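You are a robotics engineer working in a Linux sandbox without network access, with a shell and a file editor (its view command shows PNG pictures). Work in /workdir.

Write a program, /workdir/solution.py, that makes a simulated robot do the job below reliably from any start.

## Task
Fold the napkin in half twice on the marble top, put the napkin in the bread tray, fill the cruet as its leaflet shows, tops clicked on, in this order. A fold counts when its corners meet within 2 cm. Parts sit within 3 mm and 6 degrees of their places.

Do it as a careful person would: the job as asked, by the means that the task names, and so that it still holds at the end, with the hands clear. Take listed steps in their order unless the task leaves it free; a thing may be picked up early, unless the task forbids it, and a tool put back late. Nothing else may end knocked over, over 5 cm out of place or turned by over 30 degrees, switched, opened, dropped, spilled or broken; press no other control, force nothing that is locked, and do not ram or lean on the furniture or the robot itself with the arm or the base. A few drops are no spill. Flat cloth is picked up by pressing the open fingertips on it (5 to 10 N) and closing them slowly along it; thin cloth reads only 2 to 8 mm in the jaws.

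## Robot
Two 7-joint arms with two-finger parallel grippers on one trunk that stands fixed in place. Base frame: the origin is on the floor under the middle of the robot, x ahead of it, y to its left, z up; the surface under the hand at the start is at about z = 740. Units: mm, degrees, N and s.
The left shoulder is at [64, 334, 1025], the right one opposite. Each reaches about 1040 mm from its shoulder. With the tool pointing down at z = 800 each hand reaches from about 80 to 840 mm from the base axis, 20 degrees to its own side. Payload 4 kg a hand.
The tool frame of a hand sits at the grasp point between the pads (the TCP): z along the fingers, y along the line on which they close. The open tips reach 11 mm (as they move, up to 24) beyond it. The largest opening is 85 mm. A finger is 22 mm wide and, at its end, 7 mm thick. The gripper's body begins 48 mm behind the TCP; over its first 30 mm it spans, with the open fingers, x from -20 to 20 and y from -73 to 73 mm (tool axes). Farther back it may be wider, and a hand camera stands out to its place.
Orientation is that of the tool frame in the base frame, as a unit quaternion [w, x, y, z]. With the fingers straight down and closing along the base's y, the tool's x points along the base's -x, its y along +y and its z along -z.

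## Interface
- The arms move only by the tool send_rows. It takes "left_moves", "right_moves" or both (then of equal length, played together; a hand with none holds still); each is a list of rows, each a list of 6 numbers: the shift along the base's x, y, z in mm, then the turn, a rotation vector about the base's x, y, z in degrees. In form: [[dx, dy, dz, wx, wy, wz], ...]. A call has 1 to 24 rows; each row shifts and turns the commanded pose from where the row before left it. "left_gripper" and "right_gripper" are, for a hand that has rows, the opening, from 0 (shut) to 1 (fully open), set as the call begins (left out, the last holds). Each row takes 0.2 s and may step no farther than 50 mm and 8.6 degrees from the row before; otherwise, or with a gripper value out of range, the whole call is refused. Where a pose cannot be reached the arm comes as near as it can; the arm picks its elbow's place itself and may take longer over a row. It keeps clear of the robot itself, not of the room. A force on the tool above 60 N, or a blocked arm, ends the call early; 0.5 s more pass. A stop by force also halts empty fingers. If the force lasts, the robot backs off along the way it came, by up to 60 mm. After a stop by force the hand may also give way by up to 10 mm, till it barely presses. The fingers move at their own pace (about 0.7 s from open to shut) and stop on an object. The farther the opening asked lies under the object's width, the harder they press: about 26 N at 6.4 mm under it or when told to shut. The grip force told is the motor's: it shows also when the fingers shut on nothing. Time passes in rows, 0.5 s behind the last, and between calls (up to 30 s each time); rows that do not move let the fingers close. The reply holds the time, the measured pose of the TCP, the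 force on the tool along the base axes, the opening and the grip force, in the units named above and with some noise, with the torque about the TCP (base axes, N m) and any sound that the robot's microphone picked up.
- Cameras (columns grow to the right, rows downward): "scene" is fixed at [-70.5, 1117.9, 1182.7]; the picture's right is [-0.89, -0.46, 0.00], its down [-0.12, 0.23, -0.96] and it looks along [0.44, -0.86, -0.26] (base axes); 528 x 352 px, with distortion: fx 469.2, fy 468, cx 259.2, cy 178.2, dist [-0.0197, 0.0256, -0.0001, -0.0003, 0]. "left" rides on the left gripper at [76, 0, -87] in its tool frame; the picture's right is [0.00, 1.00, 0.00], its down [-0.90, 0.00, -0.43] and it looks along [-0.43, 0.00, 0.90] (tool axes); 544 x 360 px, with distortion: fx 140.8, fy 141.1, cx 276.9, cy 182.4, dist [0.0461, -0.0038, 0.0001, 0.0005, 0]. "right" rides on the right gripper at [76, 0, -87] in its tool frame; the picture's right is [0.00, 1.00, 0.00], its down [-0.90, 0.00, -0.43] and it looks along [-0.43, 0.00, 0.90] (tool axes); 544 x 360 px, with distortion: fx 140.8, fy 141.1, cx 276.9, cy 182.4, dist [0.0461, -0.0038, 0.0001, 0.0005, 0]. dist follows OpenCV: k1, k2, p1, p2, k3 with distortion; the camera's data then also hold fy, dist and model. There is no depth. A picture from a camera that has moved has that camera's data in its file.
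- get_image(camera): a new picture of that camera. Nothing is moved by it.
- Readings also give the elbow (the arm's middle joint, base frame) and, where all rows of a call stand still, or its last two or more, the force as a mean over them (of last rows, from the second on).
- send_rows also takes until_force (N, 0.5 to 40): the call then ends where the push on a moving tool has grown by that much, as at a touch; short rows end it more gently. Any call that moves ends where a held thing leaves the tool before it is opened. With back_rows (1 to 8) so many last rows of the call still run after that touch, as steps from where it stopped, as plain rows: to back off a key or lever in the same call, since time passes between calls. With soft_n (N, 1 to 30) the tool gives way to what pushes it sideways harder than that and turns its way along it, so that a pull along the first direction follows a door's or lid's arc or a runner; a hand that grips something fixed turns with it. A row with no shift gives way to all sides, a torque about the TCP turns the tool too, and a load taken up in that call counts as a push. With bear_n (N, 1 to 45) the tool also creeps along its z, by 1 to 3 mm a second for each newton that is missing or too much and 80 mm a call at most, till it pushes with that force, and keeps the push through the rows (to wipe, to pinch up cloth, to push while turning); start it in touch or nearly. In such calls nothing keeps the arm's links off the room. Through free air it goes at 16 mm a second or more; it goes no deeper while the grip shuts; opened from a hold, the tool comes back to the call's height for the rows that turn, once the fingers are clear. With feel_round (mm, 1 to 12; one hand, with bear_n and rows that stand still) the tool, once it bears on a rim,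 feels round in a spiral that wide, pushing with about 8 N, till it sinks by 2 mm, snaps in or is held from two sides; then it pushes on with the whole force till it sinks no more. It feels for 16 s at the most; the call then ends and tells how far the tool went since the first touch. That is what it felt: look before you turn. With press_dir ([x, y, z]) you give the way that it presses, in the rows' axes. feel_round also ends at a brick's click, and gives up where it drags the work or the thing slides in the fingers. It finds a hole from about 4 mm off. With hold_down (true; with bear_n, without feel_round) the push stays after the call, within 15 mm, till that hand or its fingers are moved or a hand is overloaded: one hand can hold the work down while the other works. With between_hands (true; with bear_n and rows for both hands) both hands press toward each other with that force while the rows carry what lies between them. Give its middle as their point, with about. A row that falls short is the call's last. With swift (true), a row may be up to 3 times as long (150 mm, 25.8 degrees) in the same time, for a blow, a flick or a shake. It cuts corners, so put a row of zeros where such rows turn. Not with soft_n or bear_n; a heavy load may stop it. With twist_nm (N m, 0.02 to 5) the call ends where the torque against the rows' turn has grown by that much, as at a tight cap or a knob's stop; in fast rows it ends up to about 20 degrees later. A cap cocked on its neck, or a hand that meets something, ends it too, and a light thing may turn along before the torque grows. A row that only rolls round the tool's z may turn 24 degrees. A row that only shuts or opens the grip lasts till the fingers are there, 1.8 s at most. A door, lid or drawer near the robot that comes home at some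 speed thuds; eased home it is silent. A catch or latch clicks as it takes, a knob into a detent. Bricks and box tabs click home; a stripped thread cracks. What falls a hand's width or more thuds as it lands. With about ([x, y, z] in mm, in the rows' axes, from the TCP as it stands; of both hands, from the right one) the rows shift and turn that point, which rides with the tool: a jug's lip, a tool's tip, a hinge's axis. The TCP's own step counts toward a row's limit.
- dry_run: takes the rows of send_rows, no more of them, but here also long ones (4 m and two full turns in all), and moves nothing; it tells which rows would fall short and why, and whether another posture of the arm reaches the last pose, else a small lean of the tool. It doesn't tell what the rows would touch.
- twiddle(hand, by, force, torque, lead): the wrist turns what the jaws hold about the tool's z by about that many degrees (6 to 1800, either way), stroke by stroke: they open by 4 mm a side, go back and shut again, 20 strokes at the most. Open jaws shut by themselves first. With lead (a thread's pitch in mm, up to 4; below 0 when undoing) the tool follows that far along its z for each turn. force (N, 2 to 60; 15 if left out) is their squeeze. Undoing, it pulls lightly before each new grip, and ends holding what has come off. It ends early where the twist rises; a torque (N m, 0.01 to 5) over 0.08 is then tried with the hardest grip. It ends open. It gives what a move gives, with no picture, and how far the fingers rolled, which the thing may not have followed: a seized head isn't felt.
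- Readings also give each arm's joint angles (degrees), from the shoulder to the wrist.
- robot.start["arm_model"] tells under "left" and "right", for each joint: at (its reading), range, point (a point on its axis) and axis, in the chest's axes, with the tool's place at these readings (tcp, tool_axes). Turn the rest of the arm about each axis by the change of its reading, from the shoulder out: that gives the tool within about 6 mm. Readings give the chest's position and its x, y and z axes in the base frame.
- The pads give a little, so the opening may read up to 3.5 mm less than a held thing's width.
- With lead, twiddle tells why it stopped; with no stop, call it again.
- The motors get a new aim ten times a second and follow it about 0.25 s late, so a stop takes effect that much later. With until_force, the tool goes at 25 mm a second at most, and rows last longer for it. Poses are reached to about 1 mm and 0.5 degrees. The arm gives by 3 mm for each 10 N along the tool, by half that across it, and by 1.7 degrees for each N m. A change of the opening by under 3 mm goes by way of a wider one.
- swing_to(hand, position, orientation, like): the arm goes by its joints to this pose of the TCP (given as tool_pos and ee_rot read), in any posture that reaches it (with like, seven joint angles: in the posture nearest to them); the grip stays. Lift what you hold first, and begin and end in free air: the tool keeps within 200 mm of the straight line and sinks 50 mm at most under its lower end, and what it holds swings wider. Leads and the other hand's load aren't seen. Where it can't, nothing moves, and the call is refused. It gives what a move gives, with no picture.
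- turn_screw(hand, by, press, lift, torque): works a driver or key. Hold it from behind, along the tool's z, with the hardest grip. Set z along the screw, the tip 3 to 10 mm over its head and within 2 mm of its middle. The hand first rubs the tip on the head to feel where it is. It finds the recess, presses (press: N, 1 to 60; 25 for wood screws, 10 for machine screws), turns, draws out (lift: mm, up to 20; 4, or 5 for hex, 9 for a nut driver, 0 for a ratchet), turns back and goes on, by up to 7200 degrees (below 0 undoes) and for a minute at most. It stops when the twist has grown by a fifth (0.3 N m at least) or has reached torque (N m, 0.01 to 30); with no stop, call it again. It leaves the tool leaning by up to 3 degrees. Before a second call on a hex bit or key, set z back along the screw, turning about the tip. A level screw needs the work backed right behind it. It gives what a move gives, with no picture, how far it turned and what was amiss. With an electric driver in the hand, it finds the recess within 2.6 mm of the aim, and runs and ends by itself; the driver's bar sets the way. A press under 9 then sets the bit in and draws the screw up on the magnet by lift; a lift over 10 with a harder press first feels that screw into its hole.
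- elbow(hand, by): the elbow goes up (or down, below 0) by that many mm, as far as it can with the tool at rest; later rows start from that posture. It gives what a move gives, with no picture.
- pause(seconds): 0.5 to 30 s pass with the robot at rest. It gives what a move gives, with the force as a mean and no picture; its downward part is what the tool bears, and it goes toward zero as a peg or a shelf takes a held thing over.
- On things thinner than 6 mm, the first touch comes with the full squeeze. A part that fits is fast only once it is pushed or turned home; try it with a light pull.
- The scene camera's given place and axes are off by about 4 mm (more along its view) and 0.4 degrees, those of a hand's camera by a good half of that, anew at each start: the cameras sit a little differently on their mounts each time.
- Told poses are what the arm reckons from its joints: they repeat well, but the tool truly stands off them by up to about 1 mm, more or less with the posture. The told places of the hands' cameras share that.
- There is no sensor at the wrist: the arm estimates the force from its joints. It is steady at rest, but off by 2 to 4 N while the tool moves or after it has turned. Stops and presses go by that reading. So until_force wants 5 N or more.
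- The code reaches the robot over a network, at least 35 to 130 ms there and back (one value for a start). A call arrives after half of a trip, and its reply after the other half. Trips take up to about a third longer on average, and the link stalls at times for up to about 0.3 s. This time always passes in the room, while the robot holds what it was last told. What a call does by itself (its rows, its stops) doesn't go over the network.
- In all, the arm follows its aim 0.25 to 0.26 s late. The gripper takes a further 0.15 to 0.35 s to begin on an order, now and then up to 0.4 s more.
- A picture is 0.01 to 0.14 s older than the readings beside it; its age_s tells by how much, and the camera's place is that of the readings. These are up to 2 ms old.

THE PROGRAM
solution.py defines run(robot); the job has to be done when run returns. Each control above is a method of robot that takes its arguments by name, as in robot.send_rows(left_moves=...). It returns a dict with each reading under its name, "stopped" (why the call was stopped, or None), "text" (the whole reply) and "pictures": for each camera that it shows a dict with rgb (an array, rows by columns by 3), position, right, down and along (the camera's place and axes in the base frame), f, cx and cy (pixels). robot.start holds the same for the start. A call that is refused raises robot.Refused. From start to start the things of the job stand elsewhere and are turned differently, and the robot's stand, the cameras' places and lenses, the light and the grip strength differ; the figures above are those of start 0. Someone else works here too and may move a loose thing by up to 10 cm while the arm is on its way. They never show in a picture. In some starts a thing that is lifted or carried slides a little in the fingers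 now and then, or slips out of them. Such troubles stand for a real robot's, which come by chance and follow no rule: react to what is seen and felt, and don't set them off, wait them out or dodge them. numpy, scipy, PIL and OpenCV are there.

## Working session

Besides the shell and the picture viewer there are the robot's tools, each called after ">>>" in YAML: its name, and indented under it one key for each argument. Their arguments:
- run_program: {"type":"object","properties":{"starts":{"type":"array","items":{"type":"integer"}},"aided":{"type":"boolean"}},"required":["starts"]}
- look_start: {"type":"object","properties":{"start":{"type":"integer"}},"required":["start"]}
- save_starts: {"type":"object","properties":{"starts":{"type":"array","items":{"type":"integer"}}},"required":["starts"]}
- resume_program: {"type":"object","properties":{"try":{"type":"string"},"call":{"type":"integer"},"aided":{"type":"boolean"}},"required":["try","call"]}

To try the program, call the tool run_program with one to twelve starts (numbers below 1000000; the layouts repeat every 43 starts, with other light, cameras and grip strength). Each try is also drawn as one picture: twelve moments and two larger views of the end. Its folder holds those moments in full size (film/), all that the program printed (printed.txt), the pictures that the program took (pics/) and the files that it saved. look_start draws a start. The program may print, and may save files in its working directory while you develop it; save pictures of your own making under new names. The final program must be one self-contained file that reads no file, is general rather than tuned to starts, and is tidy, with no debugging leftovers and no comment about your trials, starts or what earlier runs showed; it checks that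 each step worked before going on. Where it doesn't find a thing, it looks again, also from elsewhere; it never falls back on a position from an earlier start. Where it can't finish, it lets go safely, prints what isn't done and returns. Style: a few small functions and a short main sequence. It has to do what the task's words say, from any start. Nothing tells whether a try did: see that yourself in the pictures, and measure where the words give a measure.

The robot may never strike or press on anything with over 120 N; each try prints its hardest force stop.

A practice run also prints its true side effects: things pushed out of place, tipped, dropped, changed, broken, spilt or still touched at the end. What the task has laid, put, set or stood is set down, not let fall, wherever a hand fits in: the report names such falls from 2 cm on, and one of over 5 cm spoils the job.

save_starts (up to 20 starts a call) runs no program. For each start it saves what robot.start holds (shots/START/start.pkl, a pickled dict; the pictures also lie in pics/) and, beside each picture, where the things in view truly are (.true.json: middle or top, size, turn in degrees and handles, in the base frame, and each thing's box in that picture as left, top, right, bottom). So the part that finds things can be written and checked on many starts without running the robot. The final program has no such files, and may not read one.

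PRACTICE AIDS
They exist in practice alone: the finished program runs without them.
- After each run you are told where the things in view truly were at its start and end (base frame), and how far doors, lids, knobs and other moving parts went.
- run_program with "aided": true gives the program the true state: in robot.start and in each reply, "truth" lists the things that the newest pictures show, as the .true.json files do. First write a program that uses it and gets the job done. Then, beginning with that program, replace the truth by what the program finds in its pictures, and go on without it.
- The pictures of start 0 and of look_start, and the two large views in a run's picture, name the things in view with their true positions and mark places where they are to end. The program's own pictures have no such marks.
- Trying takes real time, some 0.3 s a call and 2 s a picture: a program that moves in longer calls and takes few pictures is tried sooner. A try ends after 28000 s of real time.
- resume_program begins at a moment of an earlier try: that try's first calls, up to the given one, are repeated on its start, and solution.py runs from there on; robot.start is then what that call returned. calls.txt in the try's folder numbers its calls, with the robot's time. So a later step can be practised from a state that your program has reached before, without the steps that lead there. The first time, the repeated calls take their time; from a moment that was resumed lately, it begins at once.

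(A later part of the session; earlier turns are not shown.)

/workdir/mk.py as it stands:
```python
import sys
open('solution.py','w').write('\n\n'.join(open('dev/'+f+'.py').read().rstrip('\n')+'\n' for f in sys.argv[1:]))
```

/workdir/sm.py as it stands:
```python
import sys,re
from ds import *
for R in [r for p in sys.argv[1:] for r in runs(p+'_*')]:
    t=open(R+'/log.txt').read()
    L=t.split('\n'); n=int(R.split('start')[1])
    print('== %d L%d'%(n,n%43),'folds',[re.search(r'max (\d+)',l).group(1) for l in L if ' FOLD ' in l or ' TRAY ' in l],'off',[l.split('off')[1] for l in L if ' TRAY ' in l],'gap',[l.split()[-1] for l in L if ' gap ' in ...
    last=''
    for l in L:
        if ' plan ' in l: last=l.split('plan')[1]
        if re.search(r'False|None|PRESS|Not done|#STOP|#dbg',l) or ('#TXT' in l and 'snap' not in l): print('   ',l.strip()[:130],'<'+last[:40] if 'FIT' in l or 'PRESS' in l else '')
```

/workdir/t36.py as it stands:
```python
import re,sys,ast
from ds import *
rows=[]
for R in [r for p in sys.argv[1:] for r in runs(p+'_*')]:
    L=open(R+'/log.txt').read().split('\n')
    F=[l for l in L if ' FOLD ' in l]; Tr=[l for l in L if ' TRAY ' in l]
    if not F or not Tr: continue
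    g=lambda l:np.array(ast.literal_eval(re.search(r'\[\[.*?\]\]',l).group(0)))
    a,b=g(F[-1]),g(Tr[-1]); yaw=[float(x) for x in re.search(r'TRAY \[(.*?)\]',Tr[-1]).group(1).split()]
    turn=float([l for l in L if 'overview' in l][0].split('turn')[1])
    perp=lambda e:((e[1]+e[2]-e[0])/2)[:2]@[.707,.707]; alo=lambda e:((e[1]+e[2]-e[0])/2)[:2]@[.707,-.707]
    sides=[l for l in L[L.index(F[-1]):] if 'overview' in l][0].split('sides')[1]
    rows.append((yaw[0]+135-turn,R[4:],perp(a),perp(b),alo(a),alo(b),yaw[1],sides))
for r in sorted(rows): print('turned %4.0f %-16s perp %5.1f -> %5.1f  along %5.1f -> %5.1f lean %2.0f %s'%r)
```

>>> run_program:
  starts: [1042,1043,32,85,446,27,22,161]
  aided: true

```text
start 1042: the program ran to its end; ended at 207 s after 122 calls; force stops 0; side effects: none; picture: runs/056_start1042/film.png
truly, at the start (base frame, mm): napkin middle [515.0, -90.0, 741.0], its own corners [[356.0, 40.0, 741.0], [377.0, -241.0, 741.0], [675.0, -227.0, 741.0], [651.0, 70.0, 741.0]], 99% lying open; marble top top [592.0, -115.0, 740.0], turned -90.0 degrees; tray top [483.0, 247.0, 745.0], turned -98.0 degrees; cruet stand middle [599.0, -355.0, 751.0], turned 164.0 degrees; oil bottle middle [558.0, -490.0, 791.0], turned 64.0 degrees; salt shaker middle [442.0, -397.0, 775.0], turned -146.0 degrees; chilli pot middle [412.0, -271.0, 767.0], turned 20.0 degrees; cheese pot middle [365.0, -356.0, 767.0], turned -97.0 degrees; bottle cap middle [329.0, -272.0, 748.0], turned 165.0 degrees; shaker top middle [364.0, -470.0, 749.0], turned -58.0 degrees; chilli pot lid middle [295.0, -546.0, 747.0], turned 134.0 degrees; cheese pot lid middle [462.0, -534.0, 747.0], turned 67.0 degrees; cruet leaflet middle [812.0, -240.0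, 873.0], turned -92.0 degrees; bread tray middle [483.0, 247.0, 757.0], turned -98.0 degrees
truly, at the end (base frame, mm): napkin middle [474.0, 239.0, 748.0], its own corners [[517.0, 149.0, 747.0], [515.0, 148.0, 747.0], [516.0, 149.0, 746.0], [513.0, 154.0, 749.0]], 25% lying open; marble top top [592.0, -115.0, 740.0], turned -90.0 degrees; tray top [483.0, 247.0, 745.0], turned -98.0 degrees; cruet stand middle [599.0, -355.0, 751.0], turned 164.0 degrees; oil bottle middle [558.0, -490.0, 791.0], turned 64.0 degrees; salt shaker middle [442.0, -397.0, 775.0], turned -146.0 degrees; chilli pot middle [412.0, -271.0, 767.0], turned 20.0 degrees; cheese pot middle [365.0, -356.0, 767.0], turned -97.0 degrees; bottle cap middle [329.0, -272.0, 748.0], turned 165.0 degrees; shaker top middle [364.0, -470.0, 749.0], turned -58.0 degrees; chilli pot lid middle [295.0, -546.0, 747.0], turned 134.0 degrees; cheese pot lid middle [462.0, -534.0, 747.0], turned 67.0 degrees; label middle [538.0, 448.0, 816.0], turned -90.0 degrees; bread tray middle [483.0, 247.0, 757.0], turned -98.0 degrees; label feeder middle [591.0, 448.0, 777.0], turned -90.0 degrees; mailer right inner wall middle [406.0, 524.0, 741.0], turned to 0.0 degrees (shut 90.0, open 0.0)
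truly, parts that move: mailer right inner wall turns from 90 (shut) to 0 (open) degrees: 0 at the start, 0 to 0 on the way, 0 at the end

start 1043: the program ran to its end; ended at 338 s after 203 calls; force stops 0; side effects: none; picture: runs/056_start1043/film.png
truly, at the start (base frame, mm): napkin middle [590.0, 31.0, 741.0], its own corners [[420.0, 146.0, 741.0], [468.0, -133.0, 741.0], [762.0, -90.0, 741.0], [714.0, 194.0, 745.0]], 99% lying open; marble top top [643.0, -15.0, 740.0], turned -90.0 degrees; tray top [675.0, 303.0, 745.0], turned -101.0 degrees; cruet stand middle [631.0, -387.0, 751.0], turned -13.0 degrees; oil bottle middle [690.0, -260.0, 791.0], turned -57.0 degrees; salt shaker middle [422.0, -225.0, 775.0], turned 70.0 degrees; chilli pot middle [650.0, -178.0, 767.0], turned 164.0 degrees; cheese pot middle [430.0, -368.0, 767.0], turned -114.0 degrees; bottle cap middle [344.0, -261.0, 748.0], turned 121.0 degrees; shaker top middle [455.0, -304.0, 749.0], turned 90.0 degrees; chilli pot lid middle [368.0, -448.0, 747.0], turned 22.0 degrees; cheese pot lid middle [561.0, -230.0, 747.0], turned 157.0 degrees
truly, at the end (base frame, mm): napkin middle [677.0, 332.0, 748.0], its own corners [[591.0, 279.0, 749.0], [597.0, 276.0, 747.0], [598.0, 276.0, 746.0], [593.0, 277.0, 751.0]], 26% lying open; marble top top [643.0, -15.0, 740.0], turned -90.0 degrees; tray top [680.0, 338.0, 745.0], turned -102.0 degrees; cruet stand middle [631.0, -387.0, 751.0], turned -13.0 degrees; oil bottle middle [690.0, -260.0, 791.0], turned -57.0 degrees; salt shaker middle [422.0, -225.0, 775.0], turned 70.0 degrees; chilli pot middle [349.0, -163.0, 767.0], turned 106.0 degrees; cheese pot middle [430.0, -368.0, 767.0], turned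 -114.0 degrees; bottle cap middle [344.0, -261.0, 748.0], turned 121.0 degrees; shaker top middle [455.0, -304.0, 749.0], turned 90.0 degrees; chilli pot lid middle [368.0, -448.0, 747.0], turned 22.0 degrees; cheese pot lid middle [561.0, -230.0, 747.0], turned 157.0 degrees; label middle [588.0, 548.0, 816.0], turned -90.0 degrees; bread tray middle [680.0, 338.0, 757.0], turned -102.0 degrees; label feeder middle [641.0, 548.0, 777.0], turned -90.0 degrees; mailer right inner wall middle [456.0, 624.0, 741.0], turned to 0.0 degrees (shut 90.0, open 0.0)
truly, parts that move: mailer right inner wall turns from 90 (shut) to 0 (open) degrees: 0 at the start, 0 to 0 on the way, 0 at the end; mailer right lid wing turns from 90 (shut) to 0 (open) degrees: 0 at the start, 0 to 0 on the way, 0 at the end; mailer right wall top turns from 90 (shut) to 0 (open) degrees: 0 at the start, 0 to 0 on the way, 0 at the end

start 32: the program ran to its end; ended at 219 s after 130 calls; force stops 0; side effects: none; picture: runs/056_start32/film.png
truly, at the start (base frame, mm): napkin middle [534.0, 4.0, 741.0], its own corners [[368.0, 126.0, 741.0], [405.0, -155.0, 741.0], [701.0, -124.0, 741.0], [661.0, 171.0, 741.0]], 100% lying open; marble top top [593.0, -15.0, 740.0], turned -90.0 degrees; tray top [499.0, 291.0, 745.0], turned -95.0 degrees; cruet stand middle [574.0, -373.0, 751.0], turned 108.0 degrees; oil bottle middle [302.0, -117.0, 791.0], turned 70.0 degrees; salt shaker middle [386.0, -202.0, 775.0], turned -71.0 degrees; chilli pot middle [349.0, -279.0, 767.0], turned -133.0 degrees; cheese pot middle [457.0, -203.0, 767.0], turned -128.0 degrees; bottle cap middle [592.0, -251.0, 748.0], turned 78.0 degrees; shaker top middle [297.0, -374.0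, 749.0], turned 69.0 degrees; chilli pot lid middle [426.0, -329.0, 747.0], turned -27.0 degrees; cheese pot lid middle [451.0, -401.0, 747.0], turned 82.0 degrees; cruet leaflet middle [807.0, -126.0, 873.0], turned -91.0 degrees; bread tray middle [499.0, 291.0, 757.0], turned -95.0 degrees
truly, at the end (base frame, mm): napkin middle [497.0, 298.0, 748.0], its own corners [[556.0, 216.0, 750.0], [549.0, 216.0, 747.0], [550.0, 218.0, 746.0], [559.0, 220.0, 752.0]], 25% lying open; marble top top [593.0, -15.0, 740.0], turned -90.0 degrees; tray top [500.0, 301.0, 745.0], turned -94.0 degrees; cruet stand middle [574.0, -373.0, 751.0], turned 108.0 degrees; oil bottle middle [302.0, -117.0, 791.0], turned 70.0 degrees; salt shaker middle [386.0, -202.0, 775.0], turned -71.0 degrees; chilli pot middle [349.0, -279.0, 767.0], turned -133.0 degrees; cheese pot middle [457.0, -203.0, 767.0], turned -128.0 degrees; bottle cap middle [592.0, -251.0, 748.0], turned 78.0 degrees; shaker top middle [297.0, -374.0, 749.0], turned 69.0 degrees; chilli pot lid middle [426.0, -329.0, 747.0], turned -27.0 degrees; cheese pot lid middle [451.0, -401.0, 747.0], turned 82.0 degrees; bread tray middle [500.0, 301.0, 757.0], turned -94.0 degrees; label middle [538.0, 548.0, 816.0], turned -90.0 degrees; label feeder middle [591.0, 548.0, 777.0], turned -90.0 degrees; cruet leaflet middle [807.0, -126.0, 873.0], turned -91.0 degrees
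truly, parts that move: mailer right inner wall turns from 90 (shut) to 0 (open) degrees: 0 at the start, 0 to 0 on the way, 0 at the end; mailer right wall top turns from 90 (shut) to 0 (open) degrees: 0 at the start, 0 to 0 on the way, 0 at the end

start 85: the program ran to its end; ended at 322 s after 198 calls; force stops 0; side effects: none; picture: runs/056_start85/film.png
truly, at the start (base frame, mm): napkin middle [534.0, 6.0, 741.0], its own corners [[373.0, 134.0, 741.0], [398.0, -148.0, 741.0], [695.0, -130.0, 741.0], [669.0, 166.0, 741.0]], 100% lying open; marble top top [643.0, -15.0, 740.0], turned -90.0 degrees; tray top [493.0, 309.0, 745.0], turned -97.0 degrees; cruet stand middle [656.0, -323.0, 751.0], turned -97.0 degrees; oil bottle middle [531.0, -285.0, 791.0], turned 107.0 degrees; salt shaker middle [518.0, -194.0, 775.0], turned -74.0 degrees; chilli pot middle [358.0, -172.0, 767.0], turned 60.0 degrees; cheese pot middle [343.0, -319.0, 767.0], turned -156.0 degrees; bottle cap middle [445.0, -455.0, 748.0], turned -56.0 degrees; shaker top middle [643.0, -435.0, 749.0], turned -7.0 degrees; chilli pot lid middle [627.0, -185.0, 747.0], turned 91.0 degrees; cheese pot lid middle [492.0, -390.0, 747.0], turned -89.0 degrees; bread tray middle [493.0, 309.0, 757.0], turned -97.0 degrees
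truly, at the end (base frame, mm): napkin middle [507.0, 317.0, 748.0], its own corners [[576.0, 242.0, 748.0], [576.0, 246.0, 746.0], [577.0, 247.0, 746.0], [572.0, 246.0, 749.0]], 26% lying open; marble top top [643.0, -15.0, 740.0], turned -90.0 degrees; tray top [493.0, 309.0, 745.0], turned -97.0 degrees; cruet stand middle [656.0, -323.0, 751.0], turned -97.0 degrees; oil bottle middle [531.0, -285.0, 791.0], turned 107.0 degrees; salt shaker middle [360.0, -410.0, 775.0], turned -45.0 degrees; chilli pot middle [431.0, -249.0, 767.0], turned 60.0 degrees; cheese pot middle [343.0, -319.0, 767.0], turned -156.0 degrees; bottle cap middle [445.0, -455.0, 748.0], turned -56.0 degrees; shaker top middle [643.0, -435.0, 749.0], turned -7.0 degrees; chilli pot lid middle [627.0, -185.0, 747.0], turned 91.0 degrees; cheese pot lid middle [492.0, -390.0, 747.0], turned -89.0 degrees; bread tray middle [493.0, 309.0, 757.0], turned -97.0 degrees; label feeder middle [641.0, 548.0, 777.0], turned -90.0 degrees; cruet leaflet middle [854.0, -242.0, 873.0], turned -92.0 degrees
truly, parts that move: mailer right inner wall turns from 90 (shut) to 0 (open) degrees: 0 at the start, 0 to 0 on the way, 0 at the end

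start 446: the program ran to its end; ended at 235 s after 130 calls; force stops 0; side effects: none; picture: runs/056_start446/film.png
truly, at the start (base frame, mm): napkin middle [540.0, 40.0, 741.0], its own corners [[378.0, 167.0, 741.0], [406.0, -115.0, 741.0], [703.0, -94.0, 741.0], [675.0, 194.0, 741.0]], 99% lying open; marble top top [643.0, -15.0, 740.0], turned -90.0 degrees; tray top [610.0, 327.0, 745.0], turned -119.0 degrees; cruet stand middle [649.0, -234.0, 751.0], turned 125.0 degrees; oil bottle middle [509.0, -340.0, 791.0], turned 13.0 degrees; salt shaker middle [716.0, -452.0, 775.0], turned 43.0 degrees; chilli pot middle [441.0, -367.0, 767.0], turned -79.0 degrees; cheese pot middle [362.0, -353.0, 767.0], turned -81.0 degrees; bottle cap middle [732.0, -378.0, 748.0], turned 52.0 degrees; shaker top middle [381.0, -188.0, 749.0], turned 22.0 degrees; chilli pot lid middle [508.0, -276.0, 747.0], turned 173.0 degrees; cheese pot lid middle [461.0, -433.0, 747.0], turned -9.0 degrees; bread tray middle [610.0, 327.0, 757.0], turned -119.0 degrees
truly, at the end (base frame, mm): napkin middle [642.0, 366.0, 748.0], its own corners [[680.0, 274.0, 747.0], [684.0, 276.0, 747.0], [684.0, 277.0, 746.0], [681.0, 278.0, 752.0]], 25% lying open; marble top top [643.0, -15.0, 740.0], turned -90.0 degrees; tray top [634.0, 355.0, 745.0], turned -116.0 degrees; cruet stand middle [649.0, -234.0, 751.0], turned 125.0 degrees; oil bottle middle [509.0, -340.0, 791.0], turned 13.0 degrees; salt shaker middle [716.0, -452.0, 775.0], turned 43.0 degrees; chilli pot middle [441.0, -367.0, 767.0], turned -79.0 degrees; cheese pot middle [362.0, -353.0, 767.0], turned -81.0 degrees; bottle cap middle [732.0, -378.0, 748.0], turned 52.0 degrees; shaker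 top middle [381.0, -188.0, 749.0], turned 22.0 degrees; chilli pot lid middle [508.0, -276.0, 747.0], turned 173.0 degrees; cheese pot lid middle [461.0, -433.0, 747.0], turned -9.0 degrees; bread tray middle [634.0, 355.0, 757.0], turned -116.0 degrees; label middle [588.0, 548.0, 816.0], turned -90.0 degrees; label feeder middle [641.0, 548.0, 777.0], turned -90.0 degrees; mailer right inner wall middle [456.0, 624.0, 741.0], turned to 0.0 degrees (shut 90.0, open 0.0)
truly, parts that move: mailer right inner wall turns from 90 (shut) to 0 (open) degrees: 0 at the start, 0 to 0 on the way, 0 at the end; mailer right lid wing turns from 90 (shut) to 0 (open) degrees: 0 at the start, 0 to 0 on the way, 0 at the end

start 27: the program ran to its end; ended at 219 s after 122 calls; force stops 0; side effects: none; picture: runs/056_start27/film.png
truly, at the start (base frame, mm): napkin middle [565.0, 11.0, 741.0], its own corners [[405.0, 141.0, 741.0], [427.0, -141.0, 741.0], [725.0, -127.0, 741.0], [701.0, 170.0, 741.0]], 99% lying open; marble top top [643.0, -15.0, 740.0], turned -90.0 degrees; tray top [642.0, 347.0, 745.0], turned -103.0 degrees; cruet stand middle [631.0, -239.0, 751.0], turned 175.0 degrees; oil bottle middle [365.0, -381.0, 791.0], turned 36.0 degrees; salt shaker middle [459.0, -200.0, 775.0], turned 14.0 degrees; chilli pot middle [478.0, -328.0, 767.0], turned -37.0 degrees; cheese pot middle [374.0, -452.0, 767.0], turned -42.0 degrees; bottle cap middle [382.0, -171.0, 748.0], turned -49.0 degrees; shaker top middle [372.0, -264.0, 749.0], turned 127.0 degrees; chilli pot lid middle [710.0, -360.0, 747.0], turned -180.0 degrees; cheese pot lid middle [615.0, -431.0, 747.0], turned 50.0 degrees; bread tray middle [642.0, 347.0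, 757.0], turned -103.0 degrees
truly, at the end (base frame, mm): napkin middle [648.0, 348.0, 748.0], its own corners [[568.0, 286.0, 748.0], [570.0, 288.0, 747.0], [573.0, 290.0, 746.0], [572.0, 286.0, 749.0]], 25% lying open; marble top top [643.0, -15.0, 740.0], turned -90.0 degrees; tray top [642.0, 347.0, 745.0], turned -103.0 degrees; cruet stand middle [631.0, -239.0, 751.0], turned 175.0 degrees; oil bottle middle [365.0, -381.0, 791.0], turned 36.0 degrees; salt shaker middle [459.0, -200.0, 775.0], turned 14.0 degrees; chilli pot middle [478.0, -328.0, 767.0], turned -37.0 degrees; cheese pot middle [374.0, -452.0, 767.0], turned -42.0 degrees; bottle cap middle [382.0, -171.0, 748.0], turned -49.0 degrees; shaker top middle [372.0, -264.0, 749.0], turned 127.0 degrees; chilli pot lid middle [710.0, -360.0, 747.0], turned -180.0 degrees; cheese pot lid middle [615.0, -431.0, 747.0], turned 50.0 degrees; bread tray middle [642.0, 347.0, 757.0], turned -103.0 degrees; label middle [588.0, 548.0, 816.0], turned -90.0 degrees; label feeder middle [641.0, 548.0, 777.0], turned -90.0 degrees; mailer right inner wall middle [455.0, 624.0, 741.0], turned to 0.0 degrees (shut 90.0, open 0.0)
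truly, parts that move: mailer right inner wall turns from 90 (shut) to 0 (open) degrees: 0 at the start, 0 to 0 on the way, 0 at the end; mailer right lid wing turns from 90 (shut) to 0 (open) degrees: 0 at the start, 0 to 0 on the way, 0 at the end

start 22: the program ran to its end; ended at 246 s after 160 calls; force stops 0; side effects: none; picture: runs/056_start22/film.png
truly, at the start (base frame, mm): napkin middle [648.0, 29.0, 741.0], its own corners [[491.0, 161.0, 741.0], [508.0, -121.0, 741.0], [805.0, -111.0, 741.0], [787.0, 186.0, 741.0]], 100% lying open; marble top top [743.0, -15.0, 740.0], turned -90.0 degrees; tray top [535.0, 332.0, 745.0], turned -87.0 degrees; cruet stand middle [740.0, -283.0, 751.0], turned -89.0 degrees; oil bottle middle [524.0, -360.0, 791.0], turned 127.0 degrees; salt shaker middle [458.0, -105.0, 775.0], turned 30.0 degrees; chilli pot middle [705.0, -402.0, 767.0], turned -136.0 degrees; cheese pot middle [611.0, -218.0, 767.0], turned 172.0 degrees; bottle cap middle [503.0, -245.0, 748.0], turned 173.0 degrees; shaker top middle [618.0, -327.0, 749.0], turned -63.0 degrees; chilli pot lid middle [636.0, -427.0, 747.0], turned 96.0 degrees; cheese pot lid middle [699.0, -162.0, 747.0], turned 86.0 degrees; bread tray middle [535.0, 332.0, 757.0], turned -87.0 degrees
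truly, at the end (base frame, mm): napkin middle [521.0, 318.0, 749.0], its own corners [[572.0, 240.0, 766.0], [565.0, 239.0, 765.0], [566.0, 239.0, 762.0], [574.0, 243.0, 764.0]], 24% lying open; marble top top [743.0, -15.0, 740.0], turned -90.0 degrees; tray top [535.0, 332.0, 745.0], turned -87.0 degrees; cruet stand middle [740.0, -283.0, 751.0], turned -89.0 degrees; oil bottle middle [524.0, -360.0, 791.0], turned 127.0 degrees; salt shaker middle [456.0, -181.0, 775.0], turned 31.0 degrees; chilli pot middle [705.0, -402.0, 767.0], turned -136.0 degrees; cheese pot middle [611.0, -218.0, 767.0], turned 172.0 degrees; bottle cap middle [503.0, -245.0, 748.0], turned 173.0 degrees; shaker top middle [618.0, -327.0, 749.0], turned -63.0 degrees; chilli pot lid middle [636.0, -427.0, 747.0], turned 96.0 degrees; cheese pot lid middle [699.0, -162.0, 747.0], turned 86.0 degrees; bread tray middle [535.0, 332.0, 757.0], turned -87.0 degrees; label middle [688.0, 548.0, 816.0], turned -90.0 degrees; mailer right inner wall middle [555.0, 624.0, 741.0], turned to 0.0 degrees (shut 90.0, open 0.0); label feeder middle [741.0, 548.0, 777.0], turned -90.0 degrees
truly, parts that move: mailer right inner wall turns from 90 (shut) to 0 (open) degrees: 0 at the start, 0 to 0 on the way, 0 at the end; mailer right wall top turns from 90 (shut) to 0 (open) degrees: 0 at the start, 0 to 0 on the way, 0 at the end

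start 161: the program ran to its end; ended at 224 s after 128 calls; force stops 0; side effects: none; picture: runs/056_start161/film.png
truly, at the start (base frame, mm): napkin middle [534.0, 5.0, 741.0], its own corners [[368.0, 126.0, 741.0], [405.0, -155.0, 741.0], [701.0, -124.0, 741.0], [661.0, 171.0, 741.0]], 100% lying open; marble top top [593.0, -15.0, 740.0], turned -90.0 degrees; tray top [499.0, 291.0, 745.0], turned -95.0 degrees; cruet stand middle [574.0, -372.0, 751.0], turned 108.0 degrees; oil bottle middle [302.0, -117.0, 791.0], turned 70.0 degrees; salt shaker middle [386.0, -202.0, 775.0], turned -71.0 degrees; chilli pot middle [350.0, -279.0, 767.0], turned -133.0 degrees; cheese pot middle [457.0, -203.0, 767.0], turned -128.0 degrees; bottle cap middle [592.0, -250.0, 748.0], turned 78.0 degrees; shaker top middle [297.0, -374.0, 749.0], turned 69.0 degrees; chilli pot lid middle [426.0, -329.0, 747.0], turned -27.0 degrees; cheese pot lid middle [452.0, -400.0, 747.0], turned 83.0 degrees; bread tray middle [499.0, 291.0, 757.0], turned -95.0 degrees
truly, at the end (base frame, mm): napkin middle [498.0, 293.0, 748.0], its own corners [[544.0, 208.0, 748.0], [552.0, 207.0, 747.0], [554.0, 205.0, 746.0], [544.0, 211.0, 749.0]], 26% lying open; marble top top [593.0, -15.0, 740.0], turned -90.0 degrees; tray top [500.0, 302.0, 745.0], turned -94.0 degrees; cruet stand middle [574.0, -372.0, 751.0], turned 108.0 degrees; oil bottle middle [302.0, -117.0, 791.0], turned 70.0 degrees; salt shaker middle [386.0, -202.0, 775.0], turned -71.0 degrees; chilli pot middle [350.0, -279.0, 767.0], turned -133.0 degrees; cheese pot middle [457.0, -203.0, 767.0], turned -128.0 degrees; bottle cap middle [592.0, -250.0, 748.0], turned 78.0 degrees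; shaker top middle [297.0, -374.0, 749.0], turned 69.0 degrees; chilli pot lid middle [426.0, -329.0, 747.0], turned -27.0 degrees; cheese pot lid middle [452.0, -400.0, 747.0], turned 83.0 degrees; bread tray middle [500.0, 302.0, 757.0], turned -94.0 degrees; label middle [538.0, 548.0, 816.0], turned -90.0 degrees; label feeder middle [591.0, 548.0, 777.0], turned -90.0 degrees; mailer right inner wall middle [405.0, 624.0, 741.0], turned to 0.0 degrees (shut 90.0, open 0.0)
truly, parts that move: mailer right inner wall turns from 90 (shut) to 0 (open) degrees: 0 at the start, 0 to 0 on the way, 0 at the end; mailer right wall top turns from 90 (shut) to 0 (open) degrees: 0 at the start, 0 to 0 on the way, 0 at the end
```

```bash
cd /workdir && python3 mk.py core see job && python3 sm.py 056 | grep -v "tool went" | cut -c1-200; python3 t38.py 056 | head -8; python3 t36.py 056; grep -h "cal " runs/056*/log.txt | awk 'NR%3==0'; grep -h "RELOOK\| tray \|TRAY" runs/056_start22/log.txt | cut -c1-200
```

```text
== 22 L22 folds ['7', '13', '9'] off [' [-14. -14.]'] gap ['62'] pins 3 snaps 0 surveys 3
== 27 L27 folds ['3', '6', '6'] off [' [6. 1.]'] gap ['63'] pins 3 snaps 0 surveys 2
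== 32 L32 folds ['3', '11', '11'] off [' [-3. -3.]'] gap ['26', '36'] pins 3 snaps 0 surveys 2
== 85 L42 folds ['3', '6', '5'] off [' [14.  8.]'] gap ['42'] pins 3 snaps 0 surveys 4
== 161 L32 folds ['4', '10', '12'] off [' [-2. -9.]'] gap ['26', '36'] pins 3 snaps 0 surveys 2
== 446 L16 folds ['4', '8', '6'] off [' [ 8. 11.]'] gap ['1', '24'] pins 3 snaps 0 surveys 2
== 1042 L10 folds ['5', '12', '6'] off [' [-9. -8.]'] gap ['76'] pins 3 snaps 0 surveys 2
== 1043 L11 folds ['6', '9', '8'] off [' [-3. -6.]'] gap ['-6', '1', '36'] pins 4 snaps 0 surveys 3
dy  -5  -1 dx   2 | pinch -69.6 -39.5 | laid -66.8  28.9 | gap 5.8 moved  0.0  0.0 hang  63  20 -12 F  8.8 056_start1043
dy  -3   3 dx  -3 | pinch -67.5 -37.8 | laid -67.4  41.9 | gap 3.2 moved  0.8 -2.1 hang  62   6   5 F  8.6 056_start446
dy  -1   2 dx  -1 | pinch -70.5 -38.4 | laid -70.3  38.8 | gap 3.6 moved -0.1 -1.0 hang  66   3   2 F  7.9 056_start27
dy  -1   3 dx  -1 | pinch -72.1 -35.6 | laid -70.9  40.2 | gap 3.6 moved  0.1  1.0 hang  52  37  -7 F  8.9 056_start85
dy   2   7 dx   0 | pinch -69.9 -37.9 | laid -70.4  37.3 | gap 4.1 moved  0.0  0.0 hang  63  28 -12 F  6.3 056_start1042
dy   3   9 dx   4 | pinch -64.2 -36.9 | laid -64.8  33.2 | gap 5.6 moved -0.1 -1.0 hang  60  26 -13 F 10.0 056_start32
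dy   4  10 dx  -1 | pinch -65.9 -36.4 | laid -68.4  39.1 | gap 3.9 moved  0.0  0.0 hang  66  11  -2 F 10.4 056_start161
dy   5  11 dx   2 | pinch -66.8 -38.8 | laid -66.7  37.4 | gap 4.1 moved  0.0  0.0 hang  64  15  -5 F  7.6 056_start22
turned -107 /056_start1043   perp  -1.4 ->  -4.6  along   4.9 ->   3.2 lean  0  [151.2 148.6 148.9 149.7] turn 11.4
turned -104 /056_start27     perp  -2.8 ->   2.1  along  -2.1 ->   2.8 lean  0  [150.2 148.1 145.7 146.5] turn 7.7
turned  -37 /056_start446    perp  -3.5 ->  -3.9  along  -2.1 ->  -0.4 lean  0  [149.9 147.8 146.4 147.2] turn 6.3
turned  -19 /056_start1042   perp   0.0 ->   1.1  along  -5.7 ->  -2.5 lean  0  [150.  147.  146.4 145.7] turn 8.5
turned  -19 /056_start85     perp  -1.4 ->  -3.5  along  -2.1 ->   0.7 lean  0  [151.3 149.9 148.7 147.6] turn 7.9
turned  -18 /056_start161    perp   4.9 ->  -5.7  along  -3.5 ->  -7.8 lean  0  [150.5 146.1 147.7 146.2] turn 9.6
turned  -18 /056_start32     perp   6.7 ->   7.1  along   0.4 ->   3.5 lean  0  [149.2 147.7 150.7 146.9] turn 9.2
turned   -9 /056_start22     perp   7.8 ->   7.8  along  -2.1 ->   2.8 lean  0  [148.5 146.  150.2 145.8] turn 5.9
 86 p17 cal [-0.66, 1.71, -0.98, -0.08, -0.1, -0.13] nan 0
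144 p26 cal [-0.73, 2.69, -1.95, -0.14, -0.2, -0.01] nan 0
 87 p17 cal [0.46, -0.76, -3.01, 0.03, -0.2, -0.17] nan 0
128 p26 cal [-1.04, 0.56, -1.53, -0.06, -0.18, 0.09] nan 0
 83 p17 cal [-2.95, 1.32, 2.2, -0.1, -0.25, -0.31] nan 0
 90 p17 cal [0.31, -0.58, -4.93, 0.06, -0.13, -0.15] nan 0
 89 p17 cal [-0.8, 0.32, -2.36, -0.1, -0.24, 0.21] nan 0
204 p35 cal [-2.79, 2.31, -0.84, -0.07, -0.23, -0.11] nan 0
133 p29 tray [2. 0.] -1.0
211 p40 tray [2. 0.] -1.0
241 p41 TRAY [-140.3    0. ] [[-1, 0, 3], [6, 2, 4], [8, 5, 2]] max 9 776.0 0.24 off [-14. -14.]
244 p42 RELOOK 0.25 [2. 0.]
```

```bash
cd /workdir && cp solution.py /tmp/sol_before.py && python3 mk.py core see job && cmp solution.py /tmp/sol_before.py && wc -l solution.py && awk 'length>120' solution.py | wc -l && python3 -m pyflakes solution.py 2>&1 | head; grep -n "truth\|open(\|save\|dbg" solution.py | head
```

```text
1162 solution.py
0
python3.13: No module named pyflakes
```

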